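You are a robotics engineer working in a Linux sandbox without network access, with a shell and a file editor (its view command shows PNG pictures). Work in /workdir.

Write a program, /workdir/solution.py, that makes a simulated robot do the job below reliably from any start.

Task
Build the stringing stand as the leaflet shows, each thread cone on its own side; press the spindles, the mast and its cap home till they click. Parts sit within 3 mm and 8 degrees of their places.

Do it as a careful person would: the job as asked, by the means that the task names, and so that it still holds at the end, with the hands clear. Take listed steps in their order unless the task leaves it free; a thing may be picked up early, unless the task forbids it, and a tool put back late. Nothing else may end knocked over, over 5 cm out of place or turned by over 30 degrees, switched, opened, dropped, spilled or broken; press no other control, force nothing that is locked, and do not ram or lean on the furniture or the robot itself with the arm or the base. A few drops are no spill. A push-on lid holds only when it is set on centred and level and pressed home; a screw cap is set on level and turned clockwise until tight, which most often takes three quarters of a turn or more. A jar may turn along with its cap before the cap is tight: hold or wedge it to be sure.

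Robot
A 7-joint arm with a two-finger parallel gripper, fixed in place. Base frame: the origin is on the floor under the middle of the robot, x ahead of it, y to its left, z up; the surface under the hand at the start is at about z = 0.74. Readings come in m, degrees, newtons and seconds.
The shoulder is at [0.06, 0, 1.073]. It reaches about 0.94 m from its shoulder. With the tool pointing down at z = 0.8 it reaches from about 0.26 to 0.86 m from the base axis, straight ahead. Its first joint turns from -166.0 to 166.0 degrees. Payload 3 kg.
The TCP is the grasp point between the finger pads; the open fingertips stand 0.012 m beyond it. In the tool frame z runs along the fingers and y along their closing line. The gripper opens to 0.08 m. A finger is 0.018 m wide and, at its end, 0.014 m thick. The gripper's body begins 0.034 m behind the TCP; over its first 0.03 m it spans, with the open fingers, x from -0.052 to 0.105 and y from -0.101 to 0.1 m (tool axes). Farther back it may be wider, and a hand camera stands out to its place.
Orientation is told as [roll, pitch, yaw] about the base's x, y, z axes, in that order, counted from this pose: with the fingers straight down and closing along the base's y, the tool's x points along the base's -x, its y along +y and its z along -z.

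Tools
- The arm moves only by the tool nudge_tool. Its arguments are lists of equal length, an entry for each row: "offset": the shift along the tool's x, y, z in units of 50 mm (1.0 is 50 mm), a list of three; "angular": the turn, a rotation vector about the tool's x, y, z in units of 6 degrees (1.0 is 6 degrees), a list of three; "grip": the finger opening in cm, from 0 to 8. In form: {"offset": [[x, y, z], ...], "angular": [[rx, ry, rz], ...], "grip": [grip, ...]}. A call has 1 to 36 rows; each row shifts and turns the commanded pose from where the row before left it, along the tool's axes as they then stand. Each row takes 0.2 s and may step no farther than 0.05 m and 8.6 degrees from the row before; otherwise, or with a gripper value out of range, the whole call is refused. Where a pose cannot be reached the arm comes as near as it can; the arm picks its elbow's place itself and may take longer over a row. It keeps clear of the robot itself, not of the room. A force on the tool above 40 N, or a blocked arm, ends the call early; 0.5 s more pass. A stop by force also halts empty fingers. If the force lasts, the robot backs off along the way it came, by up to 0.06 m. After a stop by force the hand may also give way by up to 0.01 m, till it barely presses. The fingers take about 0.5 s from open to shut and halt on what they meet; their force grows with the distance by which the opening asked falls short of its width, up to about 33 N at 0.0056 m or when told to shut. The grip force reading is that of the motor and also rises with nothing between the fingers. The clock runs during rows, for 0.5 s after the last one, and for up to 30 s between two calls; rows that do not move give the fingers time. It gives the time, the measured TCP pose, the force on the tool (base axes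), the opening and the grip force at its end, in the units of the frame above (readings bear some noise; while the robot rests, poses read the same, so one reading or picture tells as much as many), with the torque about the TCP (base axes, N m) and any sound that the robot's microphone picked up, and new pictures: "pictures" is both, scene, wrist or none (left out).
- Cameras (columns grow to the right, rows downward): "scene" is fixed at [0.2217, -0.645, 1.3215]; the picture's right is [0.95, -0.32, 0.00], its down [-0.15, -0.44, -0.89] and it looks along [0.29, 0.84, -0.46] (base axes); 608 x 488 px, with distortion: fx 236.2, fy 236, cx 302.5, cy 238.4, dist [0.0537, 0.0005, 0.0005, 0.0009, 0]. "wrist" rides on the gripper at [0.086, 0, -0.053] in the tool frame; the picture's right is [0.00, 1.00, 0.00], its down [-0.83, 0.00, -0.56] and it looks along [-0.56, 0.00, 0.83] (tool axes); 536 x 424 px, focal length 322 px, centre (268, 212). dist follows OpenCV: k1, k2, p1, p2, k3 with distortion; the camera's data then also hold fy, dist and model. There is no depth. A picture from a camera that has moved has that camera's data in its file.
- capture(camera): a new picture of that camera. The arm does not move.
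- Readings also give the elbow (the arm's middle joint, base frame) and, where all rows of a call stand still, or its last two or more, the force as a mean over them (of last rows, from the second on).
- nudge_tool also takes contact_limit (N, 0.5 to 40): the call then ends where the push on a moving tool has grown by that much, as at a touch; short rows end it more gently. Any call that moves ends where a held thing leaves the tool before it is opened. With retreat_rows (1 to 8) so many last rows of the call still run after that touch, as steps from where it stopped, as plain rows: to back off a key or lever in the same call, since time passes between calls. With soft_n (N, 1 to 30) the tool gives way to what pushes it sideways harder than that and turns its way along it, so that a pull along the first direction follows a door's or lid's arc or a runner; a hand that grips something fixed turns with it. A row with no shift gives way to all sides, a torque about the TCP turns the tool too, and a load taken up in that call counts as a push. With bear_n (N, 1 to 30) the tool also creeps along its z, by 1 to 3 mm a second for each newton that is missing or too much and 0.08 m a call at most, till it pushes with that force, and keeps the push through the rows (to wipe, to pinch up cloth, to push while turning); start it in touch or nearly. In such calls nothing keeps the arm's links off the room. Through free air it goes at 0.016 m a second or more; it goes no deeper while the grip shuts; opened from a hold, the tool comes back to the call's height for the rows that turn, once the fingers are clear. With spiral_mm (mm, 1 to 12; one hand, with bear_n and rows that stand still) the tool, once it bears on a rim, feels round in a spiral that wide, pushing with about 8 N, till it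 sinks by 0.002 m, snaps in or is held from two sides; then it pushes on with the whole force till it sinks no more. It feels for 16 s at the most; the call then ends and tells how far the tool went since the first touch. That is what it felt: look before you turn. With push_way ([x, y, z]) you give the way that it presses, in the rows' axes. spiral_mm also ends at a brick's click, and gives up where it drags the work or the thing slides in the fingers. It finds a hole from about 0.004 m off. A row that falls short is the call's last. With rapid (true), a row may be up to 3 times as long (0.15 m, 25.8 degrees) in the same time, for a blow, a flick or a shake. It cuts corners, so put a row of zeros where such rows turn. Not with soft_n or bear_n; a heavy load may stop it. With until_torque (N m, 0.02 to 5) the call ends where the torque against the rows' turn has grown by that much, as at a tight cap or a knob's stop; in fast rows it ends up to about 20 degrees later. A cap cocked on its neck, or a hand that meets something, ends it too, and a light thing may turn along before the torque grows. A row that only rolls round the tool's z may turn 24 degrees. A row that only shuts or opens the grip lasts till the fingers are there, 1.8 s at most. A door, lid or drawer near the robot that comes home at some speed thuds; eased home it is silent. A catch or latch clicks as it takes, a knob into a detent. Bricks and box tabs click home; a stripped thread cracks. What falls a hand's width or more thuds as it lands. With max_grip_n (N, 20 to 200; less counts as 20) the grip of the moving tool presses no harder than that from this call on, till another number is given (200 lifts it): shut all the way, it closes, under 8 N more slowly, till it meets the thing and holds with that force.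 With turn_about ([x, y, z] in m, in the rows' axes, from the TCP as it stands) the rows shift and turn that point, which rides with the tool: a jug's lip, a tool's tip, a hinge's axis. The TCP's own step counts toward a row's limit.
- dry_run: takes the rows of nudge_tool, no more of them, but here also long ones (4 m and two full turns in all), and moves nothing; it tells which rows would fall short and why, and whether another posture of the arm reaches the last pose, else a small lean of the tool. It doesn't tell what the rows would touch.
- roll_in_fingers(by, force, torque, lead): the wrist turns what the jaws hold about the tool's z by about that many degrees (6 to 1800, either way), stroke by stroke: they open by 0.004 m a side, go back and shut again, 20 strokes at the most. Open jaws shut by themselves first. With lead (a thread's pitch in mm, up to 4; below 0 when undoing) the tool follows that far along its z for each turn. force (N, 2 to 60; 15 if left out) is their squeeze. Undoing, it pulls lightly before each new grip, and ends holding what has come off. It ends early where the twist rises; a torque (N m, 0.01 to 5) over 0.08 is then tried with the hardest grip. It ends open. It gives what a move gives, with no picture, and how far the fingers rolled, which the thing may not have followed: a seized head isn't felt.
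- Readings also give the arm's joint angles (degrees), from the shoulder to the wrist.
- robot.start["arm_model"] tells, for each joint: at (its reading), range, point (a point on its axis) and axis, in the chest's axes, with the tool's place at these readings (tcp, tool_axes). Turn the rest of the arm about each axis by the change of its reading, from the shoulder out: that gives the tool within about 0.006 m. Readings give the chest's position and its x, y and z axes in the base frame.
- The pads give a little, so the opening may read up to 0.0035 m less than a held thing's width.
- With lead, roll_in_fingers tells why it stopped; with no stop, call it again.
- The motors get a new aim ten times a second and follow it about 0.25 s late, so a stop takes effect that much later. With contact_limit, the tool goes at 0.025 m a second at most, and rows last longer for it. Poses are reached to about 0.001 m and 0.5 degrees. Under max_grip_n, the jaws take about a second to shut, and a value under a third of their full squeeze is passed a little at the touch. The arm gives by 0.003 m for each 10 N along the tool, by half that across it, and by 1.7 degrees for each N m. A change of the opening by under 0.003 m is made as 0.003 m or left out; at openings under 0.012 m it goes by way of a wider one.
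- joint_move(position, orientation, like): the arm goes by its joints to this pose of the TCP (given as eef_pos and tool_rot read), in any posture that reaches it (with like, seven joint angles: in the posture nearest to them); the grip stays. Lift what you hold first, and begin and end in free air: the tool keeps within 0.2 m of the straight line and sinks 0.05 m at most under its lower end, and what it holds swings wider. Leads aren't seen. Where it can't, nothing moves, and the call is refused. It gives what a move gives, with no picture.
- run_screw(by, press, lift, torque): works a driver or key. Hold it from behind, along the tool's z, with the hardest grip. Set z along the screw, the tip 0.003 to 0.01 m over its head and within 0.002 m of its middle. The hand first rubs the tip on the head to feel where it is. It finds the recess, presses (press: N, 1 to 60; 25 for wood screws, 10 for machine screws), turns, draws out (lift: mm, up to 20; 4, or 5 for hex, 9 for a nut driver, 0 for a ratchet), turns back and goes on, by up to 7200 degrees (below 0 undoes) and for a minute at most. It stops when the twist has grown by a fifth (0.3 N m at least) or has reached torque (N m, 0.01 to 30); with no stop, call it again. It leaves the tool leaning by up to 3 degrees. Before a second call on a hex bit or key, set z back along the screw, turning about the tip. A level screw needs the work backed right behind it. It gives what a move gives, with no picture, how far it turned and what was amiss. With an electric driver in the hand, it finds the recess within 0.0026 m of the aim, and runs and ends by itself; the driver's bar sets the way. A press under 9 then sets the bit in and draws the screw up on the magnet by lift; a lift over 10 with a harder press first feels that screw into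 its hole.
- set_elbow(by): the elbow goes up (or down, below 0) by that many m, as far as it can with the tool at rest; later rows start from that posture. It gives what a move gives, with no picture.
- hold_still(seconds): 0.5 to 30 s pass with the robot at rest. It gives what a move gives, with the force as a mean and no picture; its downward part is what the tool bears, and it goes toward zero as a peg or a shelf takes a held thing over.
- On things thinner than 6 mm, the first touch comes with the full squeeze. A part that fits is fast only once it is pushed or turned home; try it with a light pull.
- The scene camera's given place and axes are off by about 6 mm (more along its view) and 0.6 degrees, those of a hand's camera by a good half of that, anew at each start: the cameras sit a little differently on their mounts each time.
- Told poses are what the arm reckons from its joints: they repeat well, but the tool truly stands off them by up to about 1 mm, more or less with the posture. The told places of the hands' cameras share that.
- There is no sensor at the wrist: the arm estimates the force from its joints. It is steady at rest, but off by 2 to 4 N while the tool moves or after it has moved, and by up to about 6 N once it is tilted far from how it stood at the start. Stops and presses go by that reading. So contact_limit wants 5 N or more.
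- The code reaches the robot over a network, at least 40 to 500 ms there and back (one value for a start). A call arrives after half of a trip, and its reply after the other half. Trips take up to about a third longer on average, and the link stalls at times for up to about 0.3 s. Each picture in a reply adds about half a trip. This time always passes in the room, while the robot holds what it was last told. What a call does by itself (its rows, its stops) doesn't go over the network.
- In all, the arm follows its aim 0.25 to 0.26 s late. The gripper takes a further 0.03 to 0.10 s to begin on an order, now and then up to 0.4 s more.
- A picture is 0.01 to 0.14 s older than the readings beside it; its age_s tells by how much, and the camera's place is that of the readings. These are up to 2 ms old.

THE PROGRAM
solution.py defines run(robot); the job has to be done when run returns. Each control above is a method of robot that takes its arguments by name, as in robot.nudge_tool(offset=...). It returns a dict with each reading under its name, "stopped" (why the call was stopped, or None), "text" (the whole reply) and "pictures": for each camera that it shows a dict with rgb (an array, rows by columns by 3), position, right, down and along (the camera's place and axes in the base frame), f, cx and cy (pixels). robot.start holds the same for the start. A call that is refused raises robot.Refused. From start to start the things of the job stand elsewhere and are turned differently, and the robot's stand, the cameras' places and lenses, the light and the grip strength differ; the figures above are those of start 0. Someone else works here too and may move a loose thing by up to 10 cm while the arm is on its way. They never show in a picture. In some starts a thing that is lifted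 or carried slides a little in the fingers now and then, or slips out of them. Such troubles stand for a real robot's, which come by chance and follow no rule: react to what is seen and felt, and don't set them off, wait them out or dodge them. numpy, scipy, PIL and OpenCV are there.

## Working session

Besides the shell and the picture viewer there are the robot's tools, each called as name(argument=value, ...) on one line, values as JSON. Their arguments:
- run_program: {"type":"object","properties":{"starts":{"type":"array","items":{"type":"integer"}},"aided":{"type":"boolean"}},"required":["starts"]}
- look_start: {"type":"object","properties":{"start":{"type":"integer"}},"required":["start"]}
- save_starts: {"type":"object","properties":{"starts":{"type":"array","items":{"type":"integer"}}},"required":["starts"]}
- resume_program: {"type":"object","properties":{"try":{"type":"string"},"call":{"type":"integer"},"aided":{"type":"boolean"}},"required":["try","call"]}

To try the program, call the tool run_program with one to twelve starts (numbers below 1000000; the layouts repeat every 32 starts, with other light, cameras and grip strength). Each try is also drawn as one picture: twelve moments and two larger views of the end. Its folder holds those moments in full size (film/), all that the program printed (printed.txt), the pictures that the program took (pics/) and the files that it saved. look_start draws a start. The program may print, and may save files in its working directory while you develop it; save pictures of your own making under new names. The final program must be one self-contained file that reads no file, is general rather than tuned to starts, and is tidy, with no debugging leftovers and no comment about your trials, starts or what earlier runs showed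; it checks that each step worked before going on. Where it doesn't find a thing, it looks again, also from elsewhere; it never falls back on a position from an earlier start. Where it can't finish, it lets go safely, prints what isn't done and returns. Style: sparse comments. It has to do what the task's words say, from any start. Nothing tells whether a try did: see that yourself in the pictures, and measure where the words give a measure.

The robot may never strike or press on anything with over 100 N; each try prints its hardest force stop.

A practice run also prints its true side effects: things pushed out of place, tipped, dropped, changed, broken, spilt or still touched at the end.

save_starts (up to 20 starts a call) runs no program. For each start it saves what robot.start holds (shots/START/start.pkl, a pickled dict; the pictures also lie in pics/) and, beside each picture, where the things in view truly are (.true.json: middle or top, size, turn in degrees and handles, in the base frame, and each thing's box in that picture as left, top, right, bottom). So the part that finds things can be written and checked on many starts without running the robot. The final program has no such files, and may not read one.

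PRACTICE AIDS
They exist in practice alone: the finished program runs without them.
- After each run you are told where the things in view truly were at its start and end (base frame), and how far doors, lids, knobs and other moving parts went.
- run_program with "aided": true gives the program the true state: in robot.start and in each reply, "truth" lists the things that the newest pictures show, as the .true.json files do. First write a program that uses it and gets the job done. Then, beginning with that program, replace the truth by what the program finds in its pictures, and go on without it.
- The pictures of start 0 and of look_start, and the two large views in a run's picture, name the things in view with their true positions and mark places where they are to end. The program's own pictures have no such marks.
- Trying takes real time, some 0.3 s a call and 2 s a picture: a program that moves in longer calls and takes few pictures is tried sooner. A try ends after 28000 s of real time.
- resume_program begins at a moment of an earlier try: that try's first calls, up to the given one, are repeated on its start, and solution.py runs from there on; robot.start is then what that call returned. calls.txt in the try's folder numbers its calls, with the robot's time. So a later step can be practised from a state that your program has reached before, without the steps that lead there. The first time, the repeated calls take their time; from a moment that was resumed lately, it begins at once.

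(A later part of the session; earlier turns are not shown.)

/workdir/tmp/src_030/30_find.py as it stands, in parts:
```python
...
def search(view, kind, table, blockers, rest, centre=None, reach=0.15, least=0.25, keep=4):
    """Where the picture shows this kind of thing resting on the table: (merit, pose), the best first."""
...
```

```bash
cd /workdir && cat src/20_fit* src/50_bench*
```

```text
# ---------------------------------------------------------------- pictures and edge fitting

class View:
    """A picture of the hand's camera, with the hand as it stood."""

    def __init__(self, picture, tool, opening, mount):
        self.rgb = np.asarray(picture["rgb"], np.float32)
        self.height, self.width = self.rgb.shape[:2]
        axes = np.stack([picture["right"], picture["down"], picture["along"]], 1)
        self.told = frame(apply(tool, CAMERA), Rotation.from_matrix(axes).as_matrix())
        self.f = picture["f"]
        self.centre = np.array([picture["cx"], picture["cy"]]) - 0.5
        self.tool, self.opening = tool, opening
        self.remount(mount)
        soft = cv2.GaussianBlur(self.rgb, (0, 0), 1.0)
        self.level = np.log(soft + 8)
        self.gx = cv2.Sobel(np.log(soft + 25), cv2.CV_32F, 1, 0, scale=0.125)
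        self.gy = cv2.Sobel(np.log(soft + 25), cv2.CV_32F, 0, 1, scale=0.125)

    @cached_property
    def edges(self):
        """For eight directions of the normal, how clearly an edge shows near each pixel."""
        normals = circle(1, 0, n=16)[:8, :2].astype(np.float32)
        return np.stack([cv2.GaussianBlur(cv2.dilate(clearness(self.gx, self.gy, *n), np.ones((3, 3), np.uint8)), (0, 0), 1)
                         for n in normals])

    @cached_property
    def free(self):
        """The pixels that show neither the border nor a finger."""
        return np.pad(~self.covered(self.fingers())[4:-4, 4:-4], 4)

    def covered(self, things):
        mask = np.zeros((self.height, self.width), np.uint8)
        for shape, T in things:
            for solid in shape.solids:
                cv2.fillConvexPoly(mask, cv2.convexHull(self.project(apply(T, solid.points)).astype(np.int32)), 1)
        return cv2.dilate(mask, np.ones((7, 7), np.uint8)) > 0

    def is_free(self, points):
        columns, rows = self.project(points).round().astype(int).T
        return self.free[rows.clip(0, self.height - 1), columns.clip(0, self.width - 1)]

    def remount(self, mount):
        self.pose = self.told @ frame(mount[:3], Rotation.from_rotvec(mount[3:]).as_matrix())
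        self.eye = self.pose[:3, 3]

    def local(self, points):
        return (points - self.eye) @ self.pose[:3, :3]

    def project(self, points):
        q = self.local(points)
        return self.centre + self.f * q[..., :2] / np.maximum(q[..., 2:], 0.01)

    def on_plane(self, pixels, z):
        flat = (np.asarray(pixels, float) - self.centre) / self.f
        rays = np.concatenate([flat, np.ones_like(flat[..., :1])], -1) @ self.pose[:3, :3].T
        return self.eye + rays * (z - self.eye[2]) / np.minimum(rays[..., 2:], -0.05)

    def inside(self, pixels, border=4):
        return ((pixels > border) & (pixels < np.array([self.width, self.height]) - 1 - border)).all(-1)

    def fingers(self):
        return [(FINGERS[side], self.tool @ frame((0, side * self.opening / 2, 0))) for side in (-1, 1)]

    def pads(self):
        return [(self, PAD_BORDERS[side], self.tool @ frame((0, side * self.opening / 2, 0), turn("y", 180)), [])
                for side in (-1, 1)]

    def sees(self, points, blockers):
        seen = self.inside(self.project(points)) & (self.local(points)[:, 2] > 0.02)
        for shape, T in list(blockers) + self.fingers():
            if not seen.any():
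                break
            back = inverse(T)
            eye, local = apply(back, self.eye), apply(back, points)
            rays = local - eye
            along = np.clip(rays @ (shape.middle - eye) / (rays ** 2).sum(1), 0, 1)
            near = seen & (np.linalg.norm(eye + along[:, None] * rays - shape.middle, axis=1) < shape.size)
            if near.any():
                seen[near] = ~np.any([s.hides(eye, local[near]) for s in shape.solids], 0)
        return seen


def sample(image, pixels):
    grid = np.asarray(pixels, np.float32).reshape(len(pixels), -1, 2)
    out = cv2.remap(image, grid, None, cv2.INTER_LINEAR, borderMode=cv2.BORDER_REPLICATE)
    return out.reshape(pixels.shape[:-1] + image.shape[2:])


def spaced(loop, pixels, step):
    """Points along a closed line, evenly spaced in the picture, and the line's normals there."""
    sides = np.roll(pixels, -1, 0) - pixels
    lengths = np.linalg.norm(sides, axis=1) + 1e-9
    ends = np.cumsum(lengths)
    count = int(np.clip(ends[-1] / step, 6, 400 / step))
    at = (np.arange(count) + 0.5) * ends[-1] / count
    i = np.searchsorted(ends, at)
    part = 1 - (ends[i] - at) / lengths[i]
    points = loop[i] + part[:, None] * (np.roll(loop, -1, 0)[i] - loop[i])
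    return points, np.stack([sides[i, 1], -sides[i, 0]], 1) / lengths[i, None]


def outline(view, shape, T, blockers=(), step=2.5):
    """Points on the visible edges, in the thing's frame, and the edges' normals in the picture."""
    loops = []
    for solid in shape.solids:
        hull = cv2.convexHull(view.project(apply(T, solid.points)).astype(np.float32), returnPoints=False)
        loops.append(solid.points[hull[:, 0]])
    eye = apply(inverse(T), view.eye)
    loops += [mark for mark in shape.marks if (eye[2] > mark[0, 2] + 0.01 if mark[0, 2] else eye[2] < -0.01)]
    lines = [spaced(loop, view.project(apply(T, loop)), step) for loop in loops]
    points, normals = (np.vstack(part) for part in zip(*lines))
    seen = view.sees(apply(T, points), [(shape, T), *blockers])
    return points[seen], normals[seen]


def runs_along(view, pixels, normals, things):
    """Which of these edge points lie along an edge of the things."""
    along = np.zeros(len(pixels), bool)
    for shape, T in things:
        points, across = outline(view, shape, T, things)
        gaps = pixels[:, None] - view.project(apply(T, points))
        near = (np.abs((gaps * across).sum(2)) < 3) & (np.linalg.norm(gaps, axis=2) < 6)
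        along |= (near & (np.abs(normals @ across.T) > 0.9)).any(1)
    return along


def clearness(gx, gy, nx, ny):
    """How clearly these gradients show an edge with this normal, from 0 to 1."""
    across = np.linalg.norm(gx * nx + gy * ny, axis=-1)
    along = np.linalg.norm(gx * ny - gy * nx, axis=-1)
    clear = np.maximum(across - 1.5 * along, 0)
    return clear / (clear + 0.04)


def find_edges(view, pixels, normals, width):
    """The nearest clear edge along each normal: its offset in pixels and its weight."""
    steps = np.arange(-width - 2, width + 2.01, 0.5)
    tangents = normals[:, ::-1] * [1, -1]
    line = pixels[:, None] + steps[None, :, None] * normals[:, None]
    profile = sum(sample(view.rgb, line + k * tangents[:, None]) for k in (-1, 0, 1)) / 3
    slope = cv2.filter2D(profile, -1, np.array([[-1, -2, -1.5, 0, 1.5, 2, 1]], np.float32) / 8.5)
    slope = np.linalg.norm(slope, axis=2)
    peaks = (slope >= np.roll(slope, 1, 1)) & (slope >= np.roll(slope, -1, 1)) & (np.abs(steps) <= width)
    i = (peaks * np.sqrt(slope) * np.exp(-0.7 * (steps / width) ** 2)).argmax(1)
    rows = np.arange(len(i))
    before, peak, after = slope[rows, i - 1], slope[rows, i], slope[rows, (i + 1) % len(steps)]
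    offsets = steps[i] + 0.25 * (before - after) / np.minimum(before - 2 * peak + after, -1e-6)
    spots = pixels + offsets[:, None] * normals
    weights = clearness(sample(view.gx, spots), sample(view.gy, spots), normals[:, :1], normals[:, 1:]) * peaks[rows, i]
    return np.where(weights > 0, offsets, 0), weights


def fit_edges(scene, spread, widths=(4, 2.5, 1.5, 1.5), start=None):
    """Finds the parameters v for which scene(v), a list of (view, shape, pose, blockers), meets the
    edges in the pictures. spread is the prior's width for each parameter. Also gives the support."""
    spread = np.asarray(spread, float)
    v = np.zeros(len(spread)) if start is None else np.array(start, float)
    support = 0.0
    for width in widths:
        found = []
        for view, shape, T, blockers in scene(v):
            points, normals = outline(view, shape, T, blockers)
            if len(points) == 0:
                found.append((points, normals, normals, np.zeros(0)))
                continue
            pixels = view.project(apply(T, points))
            offsets, weights = find_edges(view, pixels, normals, width)
            found.append((points, normals, pixels + offsets[:, None] * normals, weights))
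        weights = np.concatenate([f[3] for f in found])
        if len(weights) < 10:
            return v, 0.0

        def misses(u):
            return np.concatenate([((view.project(apply(T, f[0])) - f[2]) * f[1]).sum(1)
                                   for (view, _, T, _), f in zip(scene(u), found)])

        miss = misses(v)
        J = np.stack([(misses(v + d) - miss) / 0.01 for d in np.diag(spread) * 0.01], 1)
        change = np.zeros(len(v))
        for _ in range(5):
            w = weights / (1 + ((miss + J @ change) / (0.3 * width)) ** 2)
            change = np.linalg.solve(J.T @ (J * w[:, None]) + np.eye(len(v)), -J.T @ (w * miss) - v / spread)
        v = v + change * spread
        support = float(np.mean(weights * np.exp(-(miss + J @ change) ** 2)))
    return v, support


# ---------------------------------------------------------------- what stands where

WANTED = {"leaflet": 1, "base": 1, "lime": 1, "violet": 1, "arm": 1, "seat": 2, "block": 1, "cap": 1, "cup": 1}
LEAST_MERIT = 0.15
IN_BLOCK = [("spindle", frame((-0.055, 0, 0.013))), ("spindle", frame((0, 0, 0.013))), ("mast", frame((0.055, 0, 0.011)))]


class Thing:
    """Its place is told in its carrier's frame, or in the robot's if it lies loose."""

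    def __init__(self, kind, place, carrier=None):
        self.kind, self.shape, self.place, self.carrier = kind, SHAPES[kind], place, carrier
        self.gripped = None
        self.fell = self.missed = False

    @property
    def pose(self):
        return self.place if self.carrier is None else self.carrier.frame @ self.place

    frame = pose

    @property
    def middle(self):
        return apply(self.pose, self.shape.middle)


def models(things):
    return [(thing.shape, thing.pose) for thing in things]


class Bench:
    def __init__(self, arm):
        self.arm = arm
        self.things = []
        self.mount = np.zeros(6)
        self.table = None
        self.ahead = 0.0
        self.walls = []

    def of(self, kind):
        return [thing for thing in self.things if thing.kind == kind]

    def on(self, carrier):
        return [thing for thing in self.things if thing.carrier is carrier]

    def riders(self, thing):
        return [(rider.shape, rider.place) for rider in self.on(thing)]

    def others(self, *but):
        return models(thing for thing in self.things if thing not in but) + self.walls

    def missing(self):
        return [kind for kind, count in WANTED.items() if len(self.of(kind)) < count]

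    def look(self):
        picture = self.arm.robot.capture(camera="wrist")["pictures"]["wrist"]
        return View(picture, self.arm.tool, self.arm.opening, self.mount)

    def colour(self, view, kind, T, seen):
        """How well these points of a thing's core match its paint."""
        shape = SHAPES[kind]
        inner = sample(view.level, view.project(apply(T, shape.core[seen])))
        around = np.median(sample(view.level, view.project(surround(view, shape, T))), 0)
        return max(likeness(inner - table, kind).mean() for table in (self.table, around))

    def judge(self, view, kind, T, blockers, riders=()):
        """The share of a thing in sight, its merit in this picture, and its pose. Riders are told in its frame."""
        riders = [(shape, T @ place) for shape, place in riders]
        seen = view.sees(apply(T, SHAPES[kind].core), [*blockers, *riders])
        if seen.mean() < 0.3:
            return 0.0, 0.0, T
        support, T = refine(view, kind, T, blockers, riders)
        return seen.mean(), support * self.colour(view, kind, T, seen), T

    def locate(self, views, kind, blockers, centre=None, riders=()):
        """The pose on the table that these pictures agree on best, or None."""
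        found = [f for view in views for f in search(view, kind, self.table, blockers, np.eye(4), centre)]
        found = [(merit, T) for merit, T in sorted(found, key=lambda f: -f[0]) if merit > 0.08 and not any(
            min(s.distance(apply(inverse(U) @ T, SHAPES[kind].core)).min() for s in shape.solids) < 0.003
            for shape, U in blockers)]
        best = (LEAST_MERIT, None)
        for merit, T in found[:6]:
            for T in [T, T @ frame(R=turn("z", 180))] if riders else [T]:
                shares, merits, poses = zip(*[self.judge(view, kind, T, blockers, riders) for view in views])
                weights = np.square(shares)
                agreed = np.sqrt(merit * np.dot(weights, merits) / (weights.sum() + 0.2))
                if agreed > best[0]:
                    best = (agreed, poses[np.argmax(weights * merits)])
        return best[1]

    def take_stock(self, views):
        for kind in self.missing():
            riders = [(SHAPES[rider], place) for rider, place in IN_BLOCK] if kind == "block" else ()
            while kind in self.missing() and (T := self.locate(views, kind, self.others(), riders=riders)) is not None:
                thing = Thing(kind, T)
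                self.things += [thing] + [Thing(rider, place, thing) for rider, place in IN_BLOCK if riders]

    def fence(self):
        """Takes the table's middle from where the things stand, and the room to end a little beyond them."""
        places = np.array([thing.middle for thing in self.things])
        self.ahead = (bearing(places).min() + bearing(places).max()) / 2
        half = np.abs((places - SHOULDER) @ heading(self.ahead + 90)).max() + 0.25
        self.walls = [(WALL, standing(*SHOULDER[:2], self.ahead) @ frame((0, side * half, 0))) for side in (-1, 1)]

    def check(self, view, thing):
        """Brings a loose thing's place up to date. False if it isn't there, None if this picture can't tell."""
        share, merit, T = self.judge(view, thing.kind, thing.pose, self.others(thing, *self.on(thing)), self.riders(thing))
        if share < 0.5:
            return None
        if merit > LEAST_MERIT:
            thing.place = T
        return bool(merit > LEAST_MERIT)

    def find_again(self, view, thing, nearby):
        """Searches a picture for a loose thing, and takes the find unless the known place fits better."""
        others, riders = self.others(thing, *self.on(thing)), self.riders(thing)
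        T = self.locate([view], thing.kind, others, thing.middle if nearby else None, riders)
        if T is not None:
            fits = [self.judge(view, thing.kind, U, others, riders) for U in (T, thing.pose)]
            thing.place = max(fits, key=lambda fit: fit[1])[2]
        return T is not None

    def agreement(self, views, part, T):
        """How well these pictures bear out a part's own outline at this pose, and its merit against other poses."""
        others, found = self.others(part), [(0.55, 0, 0, 0)]
        neighbours = models(thing for thing in self.things
                            if thing is not part and apart(thing.middle, T[:3, 3]) < thing.shape.size + 0.2)
        for view in views:
            core = apply(T, part.shape.core)
            seen = view.sees(core, others) & view.is_free(core)
            points, normals = outline(view, part.shape, T, others)
            pixels = view.project(apply(T, points))
            own = view.is_free(apply(T, points)) & ~runs_along(view, pixels, normals, neighbours)
            if seen.mean() > 0.3 and own.sum() > 10:
                offsets, weights = find_edges(view, pixels[own], normals[own], 1.5)
                met = weights * np.exp(-offsets ** 2)
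                found.append((seen.mean(), met.mean(), self.colour(view, part.kind, T, seen), (met - 0.2).sum()))
        shares, supports, colours, explained = np.transpose(found)
        support, colour = np.average([supports, colours], 1, shares ** 2)
        return support, support * np.sqrt(colour) * explained.sum()

    def sightings(self, views, part, centre, reach, height=0.012):
        """Poses round a spot, of any height and tilt, at which the pictures may show a fallen part."""
        leaflet = self.of("leaflet")[0]
        blockers = self.others(part, *self.of("base"), *self.of("block"))
        # The leaflet's white margin looks like a rod that lies in front of it.
        for view in views:
            view.free &= ~view.covered([(leaflet.shape, leaflet.pose @ frame((0, -0.006, 0)))])
        found = []
        for view, rest in product(views, RESTS[part.kind]):
            for merit, T in search(view, part.kind, self.table, blockers, frame(UP * height) @ rest, centre, reach, 0.12):
                match, T = raise_along_sight(view, views, part.shape, T)
                found.append((match ** 3 * merit, T))
        distinct = []
        for _, T in sorted(found, key=lambda f: -f[0]):
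            if all(np.linalg.norm(T[:3, 2:] - U[:3, 2:], axis=0) @ [0.02, 1] > 0.005 for U in distinct):
                distinct.append(T)
        return distinct[:8]

    def find_fallen(self, views, part, starts, strictly=False):
        """Fits a part from each of these poses and keeps the best that rests on something. False if none is borne out."""
        others, rated = self.others(part), []
        least_support, least_merit, slack = (0.24, 80 * part.shape.size, 0.007) if strictly else (0.18, 0, 0.03)
        for T in (fit_freely(views, part.shape, start, others) for start in starts):
            support, merit = self.agreement(views, part, T)
            afloat = min(apply(T, part.shape.points)[:, 2].min() - TABLE, max(room_around(part.shape, T, others), 0))
            if support > least_support and merit > least_merit:
                rated.append((merit / (1 + (afloat / slack) ** 2), T))
        if rated:
            part.place = max(rated, key=lambda fit: fit[0])[1]
        return bool(rated)

    def tell_ends(self, near, far, part):
        """Settles by near pictures just how a fallen part lies, and which end is which."""
        T, views = part.pose, near + far
        turned = about(part.middle, 180 * heading(azimuth(T[:3, 2]) + 90)) @ T
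        height = apply(T, part.shape.points)[:, 2].min() - TABLE
        starts = [T, raise_along_sight(views[0], views, part.shape, turned)[1]]
        found = self.find_fallen(views, part, starts + self.sightings(near, part, part.middle, 0.03, height), strictly=True)
        off = min((tilt - tilt_of(part.pose) for tilt in TILTS[part.kind]), key=abs)
        if abs(off) < 1.5:
            part.place = about(part.middle, off * heading(azimuth(part.pose[:3, 2]) + 90)) @ part.pose
        return found

    def calibrate(self, views, base):
        """Finds how the camera truly sits on the hand, from the base seen from several sides and then the fingers too."""
        def scene(v, with_pads=False):
            for view in views:
                view.remount(v[3:])
            pads = [pad for view in views for pad in view.pads()] if with_pads else []
            return [(view, SHAPES["base"], base @ standing(*v[:3], 0), []) for view in views] + pads

        spread = [0.01, 0.01, 2] + [0.004] * 6
        v = fit_edges(scene, spread, (12, 9, 6, 4, 2.5, 1.5))[0]
        v, support = fit_edges(lambda v: scene(v, True), spread, (7, 5, 3, 2, 1.5, 1.5), start=v)
        if support > 0.45:
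            self.mount = v[3:]
        return support > 0.45

    def fit_base(self, view):
        """The base's pose in a near picture, with its height left a little free, or None if it isn't there."""
        base = self.of("base")[0]
        riders = self.on(base)
        rest = self.others(base, *riders)

        def scene(v):
            T = base.place @ standing(*v)
            members = [(base.shape, T)] + [(rider.shape, T @ rider.place) for rider in riders]
            return [(view, shape, U, members + rest) for shape, U in members]

        near = [*best_shift(view, base.shape, base.place, models(riders) + rest)[:2] @ base.place[:2, :2], 0, 0]
        fits = [fit_edges(scene, [0.003, 0.003, 1, 0.001], (8, 5, 3, 2, 1.5)),
                fit_edges(scene, [0.006, 0.006, 1, 0.001], (5, 3, 2, 1.5), near)]
        v, support = fits[fits[1][1] > fits[0][1] + 0.03]
        return base.place @ standing(*v) if support > 0.3 else None

    def fit_near(self, view, thing):
        """Where a near picture shows a thing, within some millimetres of its known place."""
        others = self.others(thing)
        starts = [thing.pose, frame(best_shift(view, thing.shape, thing.pose, others)) @ thing.pose]
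        return max((refine(view, thing.kind, T, others, slack=0.002) for T in starts), key=lambda fit: fit[0])

    def fit_held(self, view, part):
        """Brings the place of a part in the fingers up to date; it may have slid or swung."""
        support, part.place = fit_in_hand(view, part.shape, part.gripped, 1)
        starts = slid_places(view, part.shape, part.place)
        better, place = max((fit_in_hand(view, part.shape, start, 3) for start in starts), key=lambda fit: fit[0])
        if better > support + 0.07:
            support, part.place, part.gripped = better, place, place
        return support
```

```bash
cd /workdir && cat src/70_job* | head -260
```

```text
# ---------------------------------------------------------------- the job

CRUISE = 0.135
ATTEMPTS = 8
BY_FEEL = {"step": 0.005, "contact_limit": 8}
# Offsets along and across the camera's line of sight at which a part is tried in turn.
PECKS = 0.0012 * np.array([(0, 0), (0, 0), (1, 0), (-1, 0), (0, 1), (0, -1), (2, 0), (-2, 0),
                           (1, 1), (-1, -1), (1, -1), (-1, 1), (3, 0), (-3, 0)])


def overlook(r, degrees, z=1.15, pitch=15, yaw=0):
    return np.array([*polar(r, degrees, z), degrees + yaw, pitch])


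def lookouts(point):
    """Poses from which the camera sees a spot, from three sides."""
    r = np.clip(radius(point), 0.48, 0.68)
    return [overlook(r - 0.06, bearing(point), 1.13)] + [overlook(r, bearing(point), 1.1, 15, yaw) for yaw in (80, -60)]


def close_ups(point, obstacles):
    """Poses as close over a spot as the things leave room for, from up to three sides."""
    poses = []
    for yaw in (0, 80, -60, 160):
        stack = np.array([overlook(min(radius(point), 0.76), bearing(point), point[2] + up, 15, yaw)
                          for up in (0.13, 0.19, 0.25)])
        poses += list(stack[strain(stack, 0.04, 0.08, obstacles) < 6][:1])
    return poses[:3]


def sweep(middle):
    """Poses from which the camera sees the table; the first three cover most of it."""
    further = ((0.42, 0, 25), (0.42, 30, 25), (0.42, -25, 25), (0.66, -20, 10), (0.66, 20, 10), (0.5, 45, 15))
    return ([overlook(0.48, middle + by) for by in (-27, 27, 0)]
            + [overlook(r, middle + by, 1.12, pitch) for r, by, pitch in further])


class Job:
    def __init__(self, robot):
        self.arm = Arm(robot)
        self.bench = Bench(self.arm)
        self.mounted = {}
        self.faults = {step.name: "not begun" for step in STEPS}
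        self.taken_from = None

    @property
    def held(self):
        return next(iter(self.bench.on(self.arm)), None)

    @property
    def base(self):
        return self.bench.of("base")[0]

    # ---- moving and looking

    def travel(self, goal):
        """Goes briskly through free air, and by feel where it is tight or the hand comes down on something."""
        arm, part = self.arm, self.held
        balls, obstacles = hand_balls(max(arm.opening, arm.grip)), self.bench.others(part)
        if part:
            balls = np.vstack([balls, thing_balls(part.shape, part.place)])
        route = [arm.pose, *plan_route(arm.pose, goal, balls, obstacles, CRUISE)]
        low = goal[2] < 1.04 and apart(route[-2], goal) < 0.04
        if low:
            route.insert(-1, goal + (route[-2] - goal) * 0.05 / max(np.linalg.norm(route[-2][:3] - goal[:3]), 0.05))
        legs = [(margins([a, b], balls, obstacles)[1] < 0.008 or low and b is goal, b) for a, b in zip(route, route[1:])]
        for by_feel, group in groupby(legs, key=lambda leg: leg[0]):
            if not arm.move(*[pose for _, pose in group], **(BY_FEEL if by_feel else {})):
                raise Trouble("the arm was stopped on its way")

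    def views_from(self, poses):
        """Yields a picture from each of the poses that the arm can get to."""
        for pose in poses:
            try:
                self.travel(pose)
            except Slipped:
                raise
            except Trouble:
                continue
            yield self.bench.look()

    def survey(self):
        """Finds the base, gauges the camera on it, and finds the other things."""
        bench, here = self.bench, bearing(self.arm.position)
        scouting = [overlook(0.5, here)] + [overlook(0.5, here, pitch=5, yaw=yaw) for yaw in (65, -65)]
        scouting += [overlook(r, here + by) for r, by in ((0.44, 0), (0.46, 25), (0.46, -25), (0.64, 0))]
        for glimpse in self.views_from(2 * scouting):
            bench.things, bench.table = [], table_colour([glimpse])
            base = bench.locate([glimpse], "base", [])
            if base is None:
                continue
            poses = sweep(bearing(base[:3, 3]))
            views = list(self.views_from(poses[:3]))
            bench.table = table_colour([glimpse, *views])
            base = bench.locate(views, "base", [])
            if base is None:
                continue
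            r = np.clip(radius(base[:3, 3]), 0.5, 0.66)
            close = self.views_from(overlook(r + out, bearing(base[:3, 3]), 1.05, pitch, yaw)
                                    for out, pitch, yaw in ((-0.02, 20, 0), (0, 20, 85), (0.04, 12, 165)))
            if not bench.calibrate([views[-1], *close], base):
                continue
            for view in views:
                view.remount(bench.mount)
            bench.take_stock(views)
            further = self.views_from(poses[3:] + poses[:3])
            while bench.missing() and (view := next(further, None)):
                bench.take_stock([view])
            if bench.missing():
                raise Trouble("not in sight: " + ", ".join(bench.missing()))
            return bench.fence()
        raise Trouble("the base is not in sight")

    def glance(self, view, but):
        """Brings the places of the other loose things up to date."""
        for thing in self.bench.on(None):
            if thing is not but and not thing.fell and self.bench.check(view, thing) is False:
                self.bench.find_again(view, thing, nearby=True)

    def review(self, thing):
        """Looks at a loose thing and its neighbours; if it is gone, looks round about and then all over the table."""
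        bench = self.bench
        if self.arm.twisted and not self.held:
            self.travel(overlook(0.5, bench.ahead))
            self.arm.untwist()
        poses = [] if thing.fell else lookouts(thing.middle) + sweep(bench.ahead)
        for count, view in enumerate(self.views_from(poses)):
            self.glance(view, thing)
            there = bench.check(view, thing)
            if bench.find_again(view, thing, nearby=there or count == 0) or there:
                return
        if thing.kind not in RESTS or not self.retrace(thing):
            raise Lost(f"the {thing.kind} is not to be seen")

    def retrace(self, part):
        """Finds a part that may lie any way up and on other things: first where it was last, then all over the table."""
        bench, last = self.bench, part.pose
        spots = polar(*lattice((0.45, 0.72), bench.ahead + np.array([-33, -11, 11, 33]), TABLE).T)
        guesses = [last] + [self.base.pose @ step.place for step in STEPS if step.kind == part.kind]
        part.fell, self.arm.grip = True, 0.08
        for spot in [part.middle, *sorted(spots, key=lambda spot: apart(spot, part.middle))]:
            far = list(self.views_from(lookouts(spot)))
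            for view in far[:1]:
                self.glance(view, part)
            if bench.find_fallen(far, part, bench.sightings(far, part, spot, 0.18) + guesses):
                near = list(self.views_from(close_ups(part.middle, bench.others())))
                if bench.tell_ends(near, far, part):
                    return True
                part.place = last
        return False

    # ---- taking and putting down

    def take_hold(self, part, grasp):
        arm, bench, before = self.arm, self.bench, part.pose
        part.missed = part.fell
        rise, opening = rise_over(part.shape, before, grasp), held_by(tool_at(grasp), part.kind, before)[1]
        gap = margins([raised(grasp, rise), grasp], hand_balls(opening), bench.others(part))[1]
        arm.grip = min(opening + np.clip(2 * gap - SPARE, 0, 0.01), 0.08)
        self.travel(raised(grasp, rise))
        support, T = bench.fit_near(bench.look(), part)
        if support < (0.18 if part.fell else 0.25):
            raise Trouble("it is not where it was")
        grasp = carried(grasp, T @ inverse(before))
        arm.move(raised(grasp, rise - 0.012), raised(grasp, 0.002), step=0.005, contact_limit=6)
        if arm.position[2] > grasp[2] + 0.005:
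            raise Trouble("the fingers met something")
        arm.shift(grasp[:3] - arm.position)
        # A thin part that lies flat is taken as low as the fingertips get.
        if part.kind not in WANTED and tilt_of(T) > 45 and not arm.shift(-UP * 0.005, rows=5, contact_limit=5):
            arm.shift(UP * 0.001)
        arm.set_grip(0)
        if abs(arm.opening - GRIPS[part.kind].width) > 0.003:
            raise Trouble("the grip missed")
        self.taken_from = T
        part.gripped = part.place = held_by(arm.tool, part.kind, T)[0]
        part.carrier, part.fell, part.missed, arm.least_opening = arm, False, False, arm.opening - 0.004

    def pick(self, part, grasp):
        """Takes a part and lifts it clear, also off a spindle that it has fallen onto."""
        self.take_hold(part, grasp)
        tops = [apply(host.pose, host.shape.high)[2]
                for host in self.bench.on(self.base) if apart(host.middle, part.middle) < 0.01]
        lift = max([0, *(top - part.pose[2, 3] for top in tops)]) + 0.03
        self.arm.shift(UP * lift, rows=round(lift / 0.0075))

    def release(self, part, place, carrier, back=0.0):
        arm = self.arm
        arm.least_opening = 0.0
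        arm.set_grip(GRIPS[part.kind].width + SPARE)
        part.place, part.carrier = place, carrier
        aside = arm.pose - [*arm.tool[:3, 2] * back, 0, 0]
        arm.move(aside, raised(aside, rise_over(part.shape, part.pose, aside)), step=0.01)

    def put_down(self, part, planned=None):
        """Sets a held part on the table. Unless it is sure to stand as planned, it counts as fallen."""
        def measure():
            # How the long mast lay tells its lean in the fingers better than a picture does.
            if planned is None or part.kind != "mast":
                bench.fit_held(bench.look(), part)

        arm, bench, others = self.arm, self.bench, self.bench.others(part)
        measure()
        for T in chain([] if planned is None else [planned], layings(part, others, self.base, bench.ahead)):
            cost, pose = best_placing(part.kind, part.place, T, 2 * HOVER, others)
            if cost < np.inf:
                self.travel(raised(pose, HOVER))
                measure()
                pose = placing(part.place, T, pose[3])
                arm.move(raised(pose, 0.012), raised(pose, -0.004), step=0.002, contact_limit=5)
                if arm.position[2] > pose[2] + 0.01:
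                    raise Awry("it met something over the table")
                self.release(part, T, None, back=0.02)
                part.fell = bool(T is not planned or tilt_of(T) > 0 or part.kind not in WANTED)
                return
        raise Trouble("no room to put it down")

    def drag(self, part):
        """Draws a part out of a corner, or over from its edge, with the fingertips on it. False if they can't get there."""
        arm, plan = self.arm, drag_plan(part, self.bench.others(part))
        if plan:
            arm.grip, part.fell, part.missed = 0.0, True, False
            self.travel(raised(plan[0], HOVER))
            arm.move(raised(plan[0], -0.015), step=0.003, contact_limit=5)
            arm.shift(plan[1], rows=10, bear_n=5)
            arm.shift(UP * HOVER, rows=4)
        return bool(plan)

    def relay(self, part):
        """Moves or turns a part so that the hand gets at it well. False if the hand can't take it as things stand."""
        others = self.bench.others(part)
        options = list(grasp_options(part, others, anywhere=True))
        for T in layings(part, others, self.base, self.bench.ahead) if options else ():
            cost, grasp = best_transfer(part, options, T, 2 * HOVER, others)
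            if cost < np.inf:
                self.pick(part, grasp)
                self.put_down(part, T)
                return True
        return False

    def unblock(self, part):
        """Moves away a loose part that keeps the hand from this one. False if that wouldn't help."""
        def within_reach(*gone):
            return any(grasp_options(part, self.bench.others(part, *gone), anywhere=True))

        loose = [other for other in self.bench.on(None) if other.kind in RESTS and other is not part]
        if within_reach() or not within_reach(*loose):
            return False
        loose.sort(key=lambda other: (not within_reach(other), apart(other.middle, part.middle)))
        return any(self.relay(other) for other in loose)

    def slide_base(self, lasting):
        """The base is too heavy for the fingers, so it stays on the table."""
        base = self.base
        self.review(base)
        slide = base_slide(base, self.bench.others(base), lasting)
        if slide is None:
            return False
```

```bash
cd /workdir && cat dev/t_stock.py dev/lib.py && python3 -c "
import cv2, numpy as np, glob
fs=sorted(glob.glob('runs/031_start155/pics/*wrist.png'))[:12]
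ims=[cv2.resize(cv2.imread(f),None,fx=0.7,fy=0.7) for f in fs]
rows=[np.hstack(ims[i:i+4]) for i in range(0,12,4)]
cv2.imwrite('tmp/s155.png',np.vstack(rows))
"
```

```text
exec(open('/workdir/dev/lib.py').read())
cv2.setNumThreads(1)
for s in map(int,sys.argv[1:]):
    V,tr=survey(s); th=true_things(tr); t0=time.time()
    b=Bench(None); b.table=table_colour(V[:4])
    B=b.locate(V[1:4],'base',[])
    ok=b.calibrate([V[2],*V[4:]],B)
    for v in V: v.remount(b.mount)
    t1=time.time()
    b.take_stock(V[1:4])
    txt=''
    for t in b.things:
        c=[(apart(t.pose[:3,3],U[:3,3]),abs(wrap(yaw_of(t.pose)-yaw_of(U),360 if t.kind=='block' else PERIOD.get(t.kind,.001)))) for k,U in th if k==t.kind]
        e=min(c) if c else (0,0)
        txt+=(f" {t.kind} !!{e[0]*1e3:.0f}mm,{e[1]:.0f}" if e[0]>.005 or e[1]>3 else '')
    print(s,f'{t1-t0:.0f}+{time.time()-t1:.0f}s cal {ok}',txt,'MISSING' if b.missing() else '',*b.missing(),flush=True)
    pickle.dump(([(t.kind,t.pose) for t in b.things],th),open(f'/workdir/tmp/world{s%32}.pkl','wb'))
import pickle,sys,glob,time
for f in sorted(glob.glob('/workdir/src/*.py')): exec(compile(open(f).read(),f,'exec'))
def survey(s):
    d=pickle.load(open(sorted(glob.glob(f'/workdir/runs/*_start{s}/survey.pkl'))[-1],'rb'))
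    return [View(x['pic'],x['tool'],x['opening'],np.zeros(6)) for x in d['shots']],d['truth']
NAMES={'stringing stand base':'base','cone seat':'seat','lime thread cone':'lime','violet thread cone':'violet','thread guide arm':'arm','small bead cup':'cup','cone spindle':'spindle','square mast':'mast','mast cap':'cap','spindle block':'block','stringing stand leaflet':'leaflet'}
def true_things(truth):
    return [(NAMES[t['name']],standing(*t['centre'][:2],t['yaw'],t['foot_top_z'][0])@frame((0,-.0965*('leaflet' in t['name']),0))) for t in truth if t['name'] in NAMES]
def draw(items,size=490):
    ims=[]
    for view,shape,T,bl in items:
        P,n=outline(view,shape,T,bl); u=view.project(apply(T,P))
        if len(u)==0: u=view.project(apply(T,shape.points))
        lo,hi=u.min(0),u.max(0); c=(lo+hi)/2; k=min(8,size/((hi-lo).max()+16))
        Mx=np.array([[k,0,size/2-k*c[0]],[0,k,size/2-k*c[1]]]); im=cv2.warpAffine((255*(view.rgb[:,:,::-1]/255)**.7).astype(np.uint8),Mx,(size,size),flags=cv2.INTER_CUBIC)
        for q in u@Mx[:,:2].T+Mx[:,2]: cv2.circle(im,(int(q[0]*16),int(q[1]*16)),14,(0,0,255),-1,cv2.LINE_AA,4)
        ims.append(im[::-1,::-1])
    return ims
def sheet(ims,out='/workdir/tmp/a.png',cols=4):
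    ims=list(ims); cols=min(cols,len(ims))
    while len(ims)%cols: ims.append(ims[0]*0)
    cv2.imwrite(out,np.vstack([np.hstack(ims[i:i+cols]) for i in range(0,len(ims),cols)]))
class FakeArm:
    pass
def logged(run,n):
    """The view and the bench as they were at call n of a run."""
    d=pickle.load(open(glob.glob(f'/workdir/runs/{run}*/v{n}.pkl')[0] if '/' not in run else f'{run}/v{n}.pkl','rb'))
    R=d['told'][:3,:3]
    v=View(dict(rgb=d['rgb'],right=R[:,0],down=R[:,1],along=R[:,2],position=d['told'][:3,3],f=d['f'],cx=d['centre'][0]+.5,cy=d['centre'][1]+.5),d['tool'],d['opening'],d['mount'])
    a=FakeArm(); a.frame=a.tool=d['tool']; a.opening=d['opening']
    b=Bench(a); b.mount=d['mount']; b.table=d['table']
    b.things=[Thing(k,T) for k,T,c in d['things']]
    for t,(k,T,c) in zip(b.things,d['things']): t.carrier=None if c==-1 else a if c==-2 else b.things[c]
    if not b.missing(): b.fence()
    return v,b
def overlay(v,items,k=2,flip=True):
    im=cv2.resize((255*(v.rgb[:,:,::-1]/255)**.7).astype(np.uint8),None,fx=k,fy=k,interpolation=cv2.INTER_CUBIC)
    for shape,T in items:
        if shape is WALL: continue
        P,n=outline(v,shape,T,items,step=4)
        for q in (v.project(apply(T,P))+.5)*k-.5: cv2.circle(im,(int(q[0]*16),int(q[1]*16)),14,(0,0,255),-1,cv2.LINE_AA,4)
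    return np.ascontiguousarray(im[::-1,::-1]) if flip else im
```

View /workdir/tmp/s155.png

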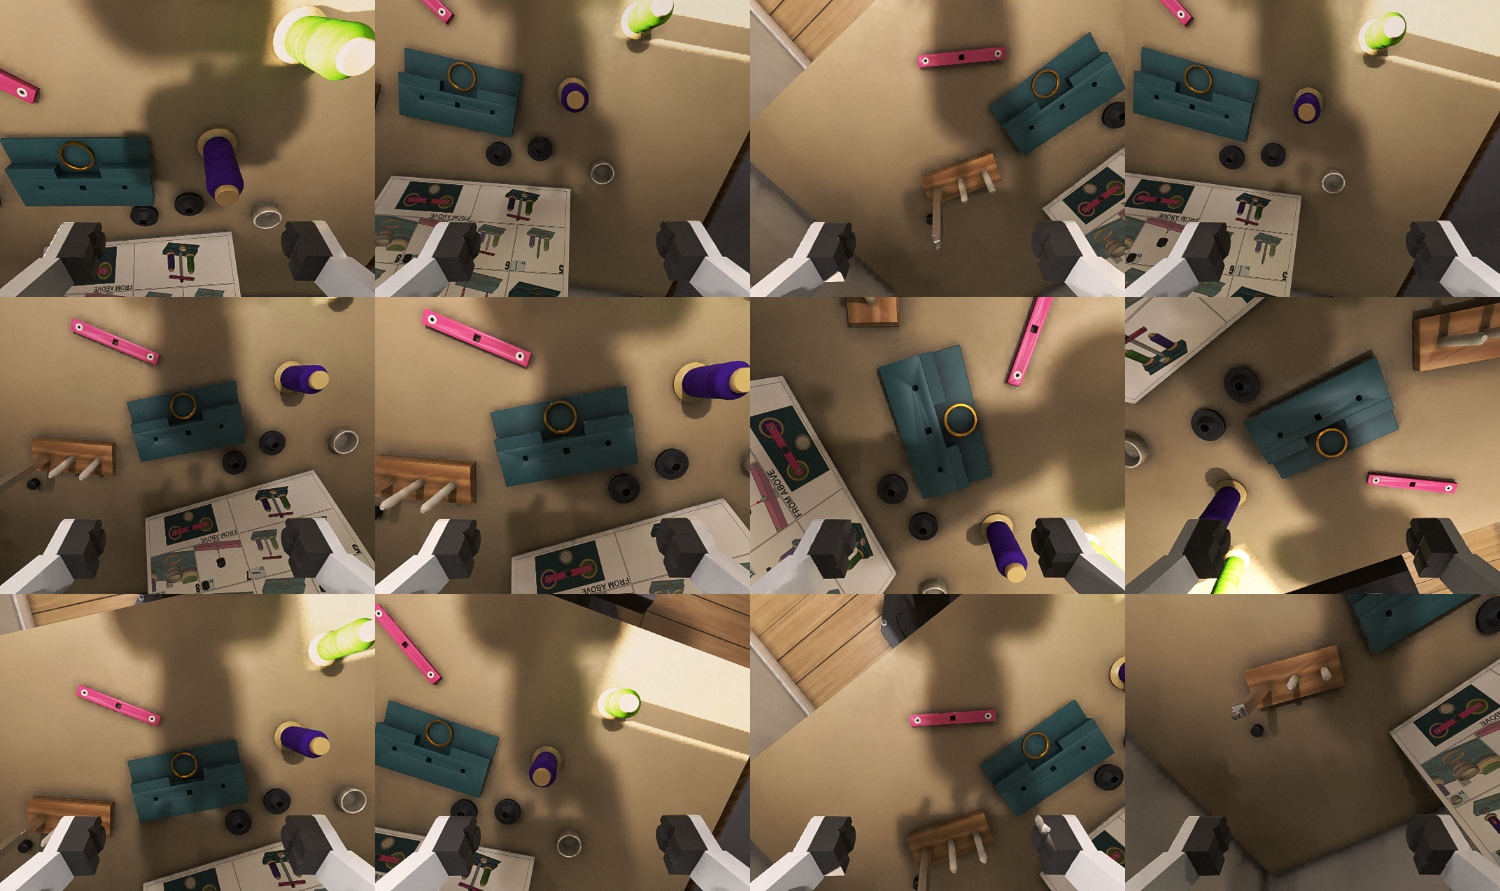

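```bash
cd /workdir && cat > dev/sun.py <<'E'
import cv2, numpy as np, glob, re
seen={}
for f in sorted(glob.glob('runs/*_start*/pics/000_scene.png'))+glob.glob('shots/*/pics/000_scene.png'):
    m=re.search(r'start(\d+)/pics',f) or re.search(r'shots/(\d+)/',f)
    seen[int(m.group(1))]=f
rows=[]
for s,f in seen.items():
    im=cv2.imread(f); 
    rows.append(((im.max(2)>=252)[130:400,100:520].mean(),s,f))
rows.sort(reverse=True)
print(len(rows),[(s,round(v,3)) for v,s,f in rows[:30]])
ims=[]
for v,s,f in rows[:20]:
    im=cv2.imread(f)[110:400,110:500].copy()
    cv2.putText(im,str(s),(5,25),0,0.8,(0,0,255),2); ims.append(im)
cv2.imwrite('tmp/a.png',np.vstack([np.hstack(ims[i:i+4]) for i in range(0,20,4)]))
E
python3 dev/sun.py
```

```text
163 [(19, np.float64(0.267)), (93, np.float64(0.205)), (69, np.float64(0.169)), (51, np.float64(0.165)), (67, np.float64(0.158)), (161, np.float64(0.157)), (82, np.float64(0.156)), (21, np.float64(0.151)), (35, np.float64(0.146)), (128, np.float64(0.136)), (95, np.float64(0.121)), (1, np.float64(0.112)), (9, np.float64(0.11)), (32, np.float64(0.104)), (0, np.float64(0.104)), (1006, np.float64(0.094)), (5, np.float64(0.09)), (1008, np.float64(0.089)), (92, np.float64(0.089)), (37, np.float64(0.064)), (52, np.float64(0.06)), (134, np.float64(0.055)), (144, np.float64(0.052)), (150, np.float64(0.051)), (83, np.float64(0.05)), (68, np.float64(0.049)), (103, np.float64(0.049)), (6, np.float64(0.048)), (1009, np.float64(0.044)), (42, np.float64(0.04))]
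```

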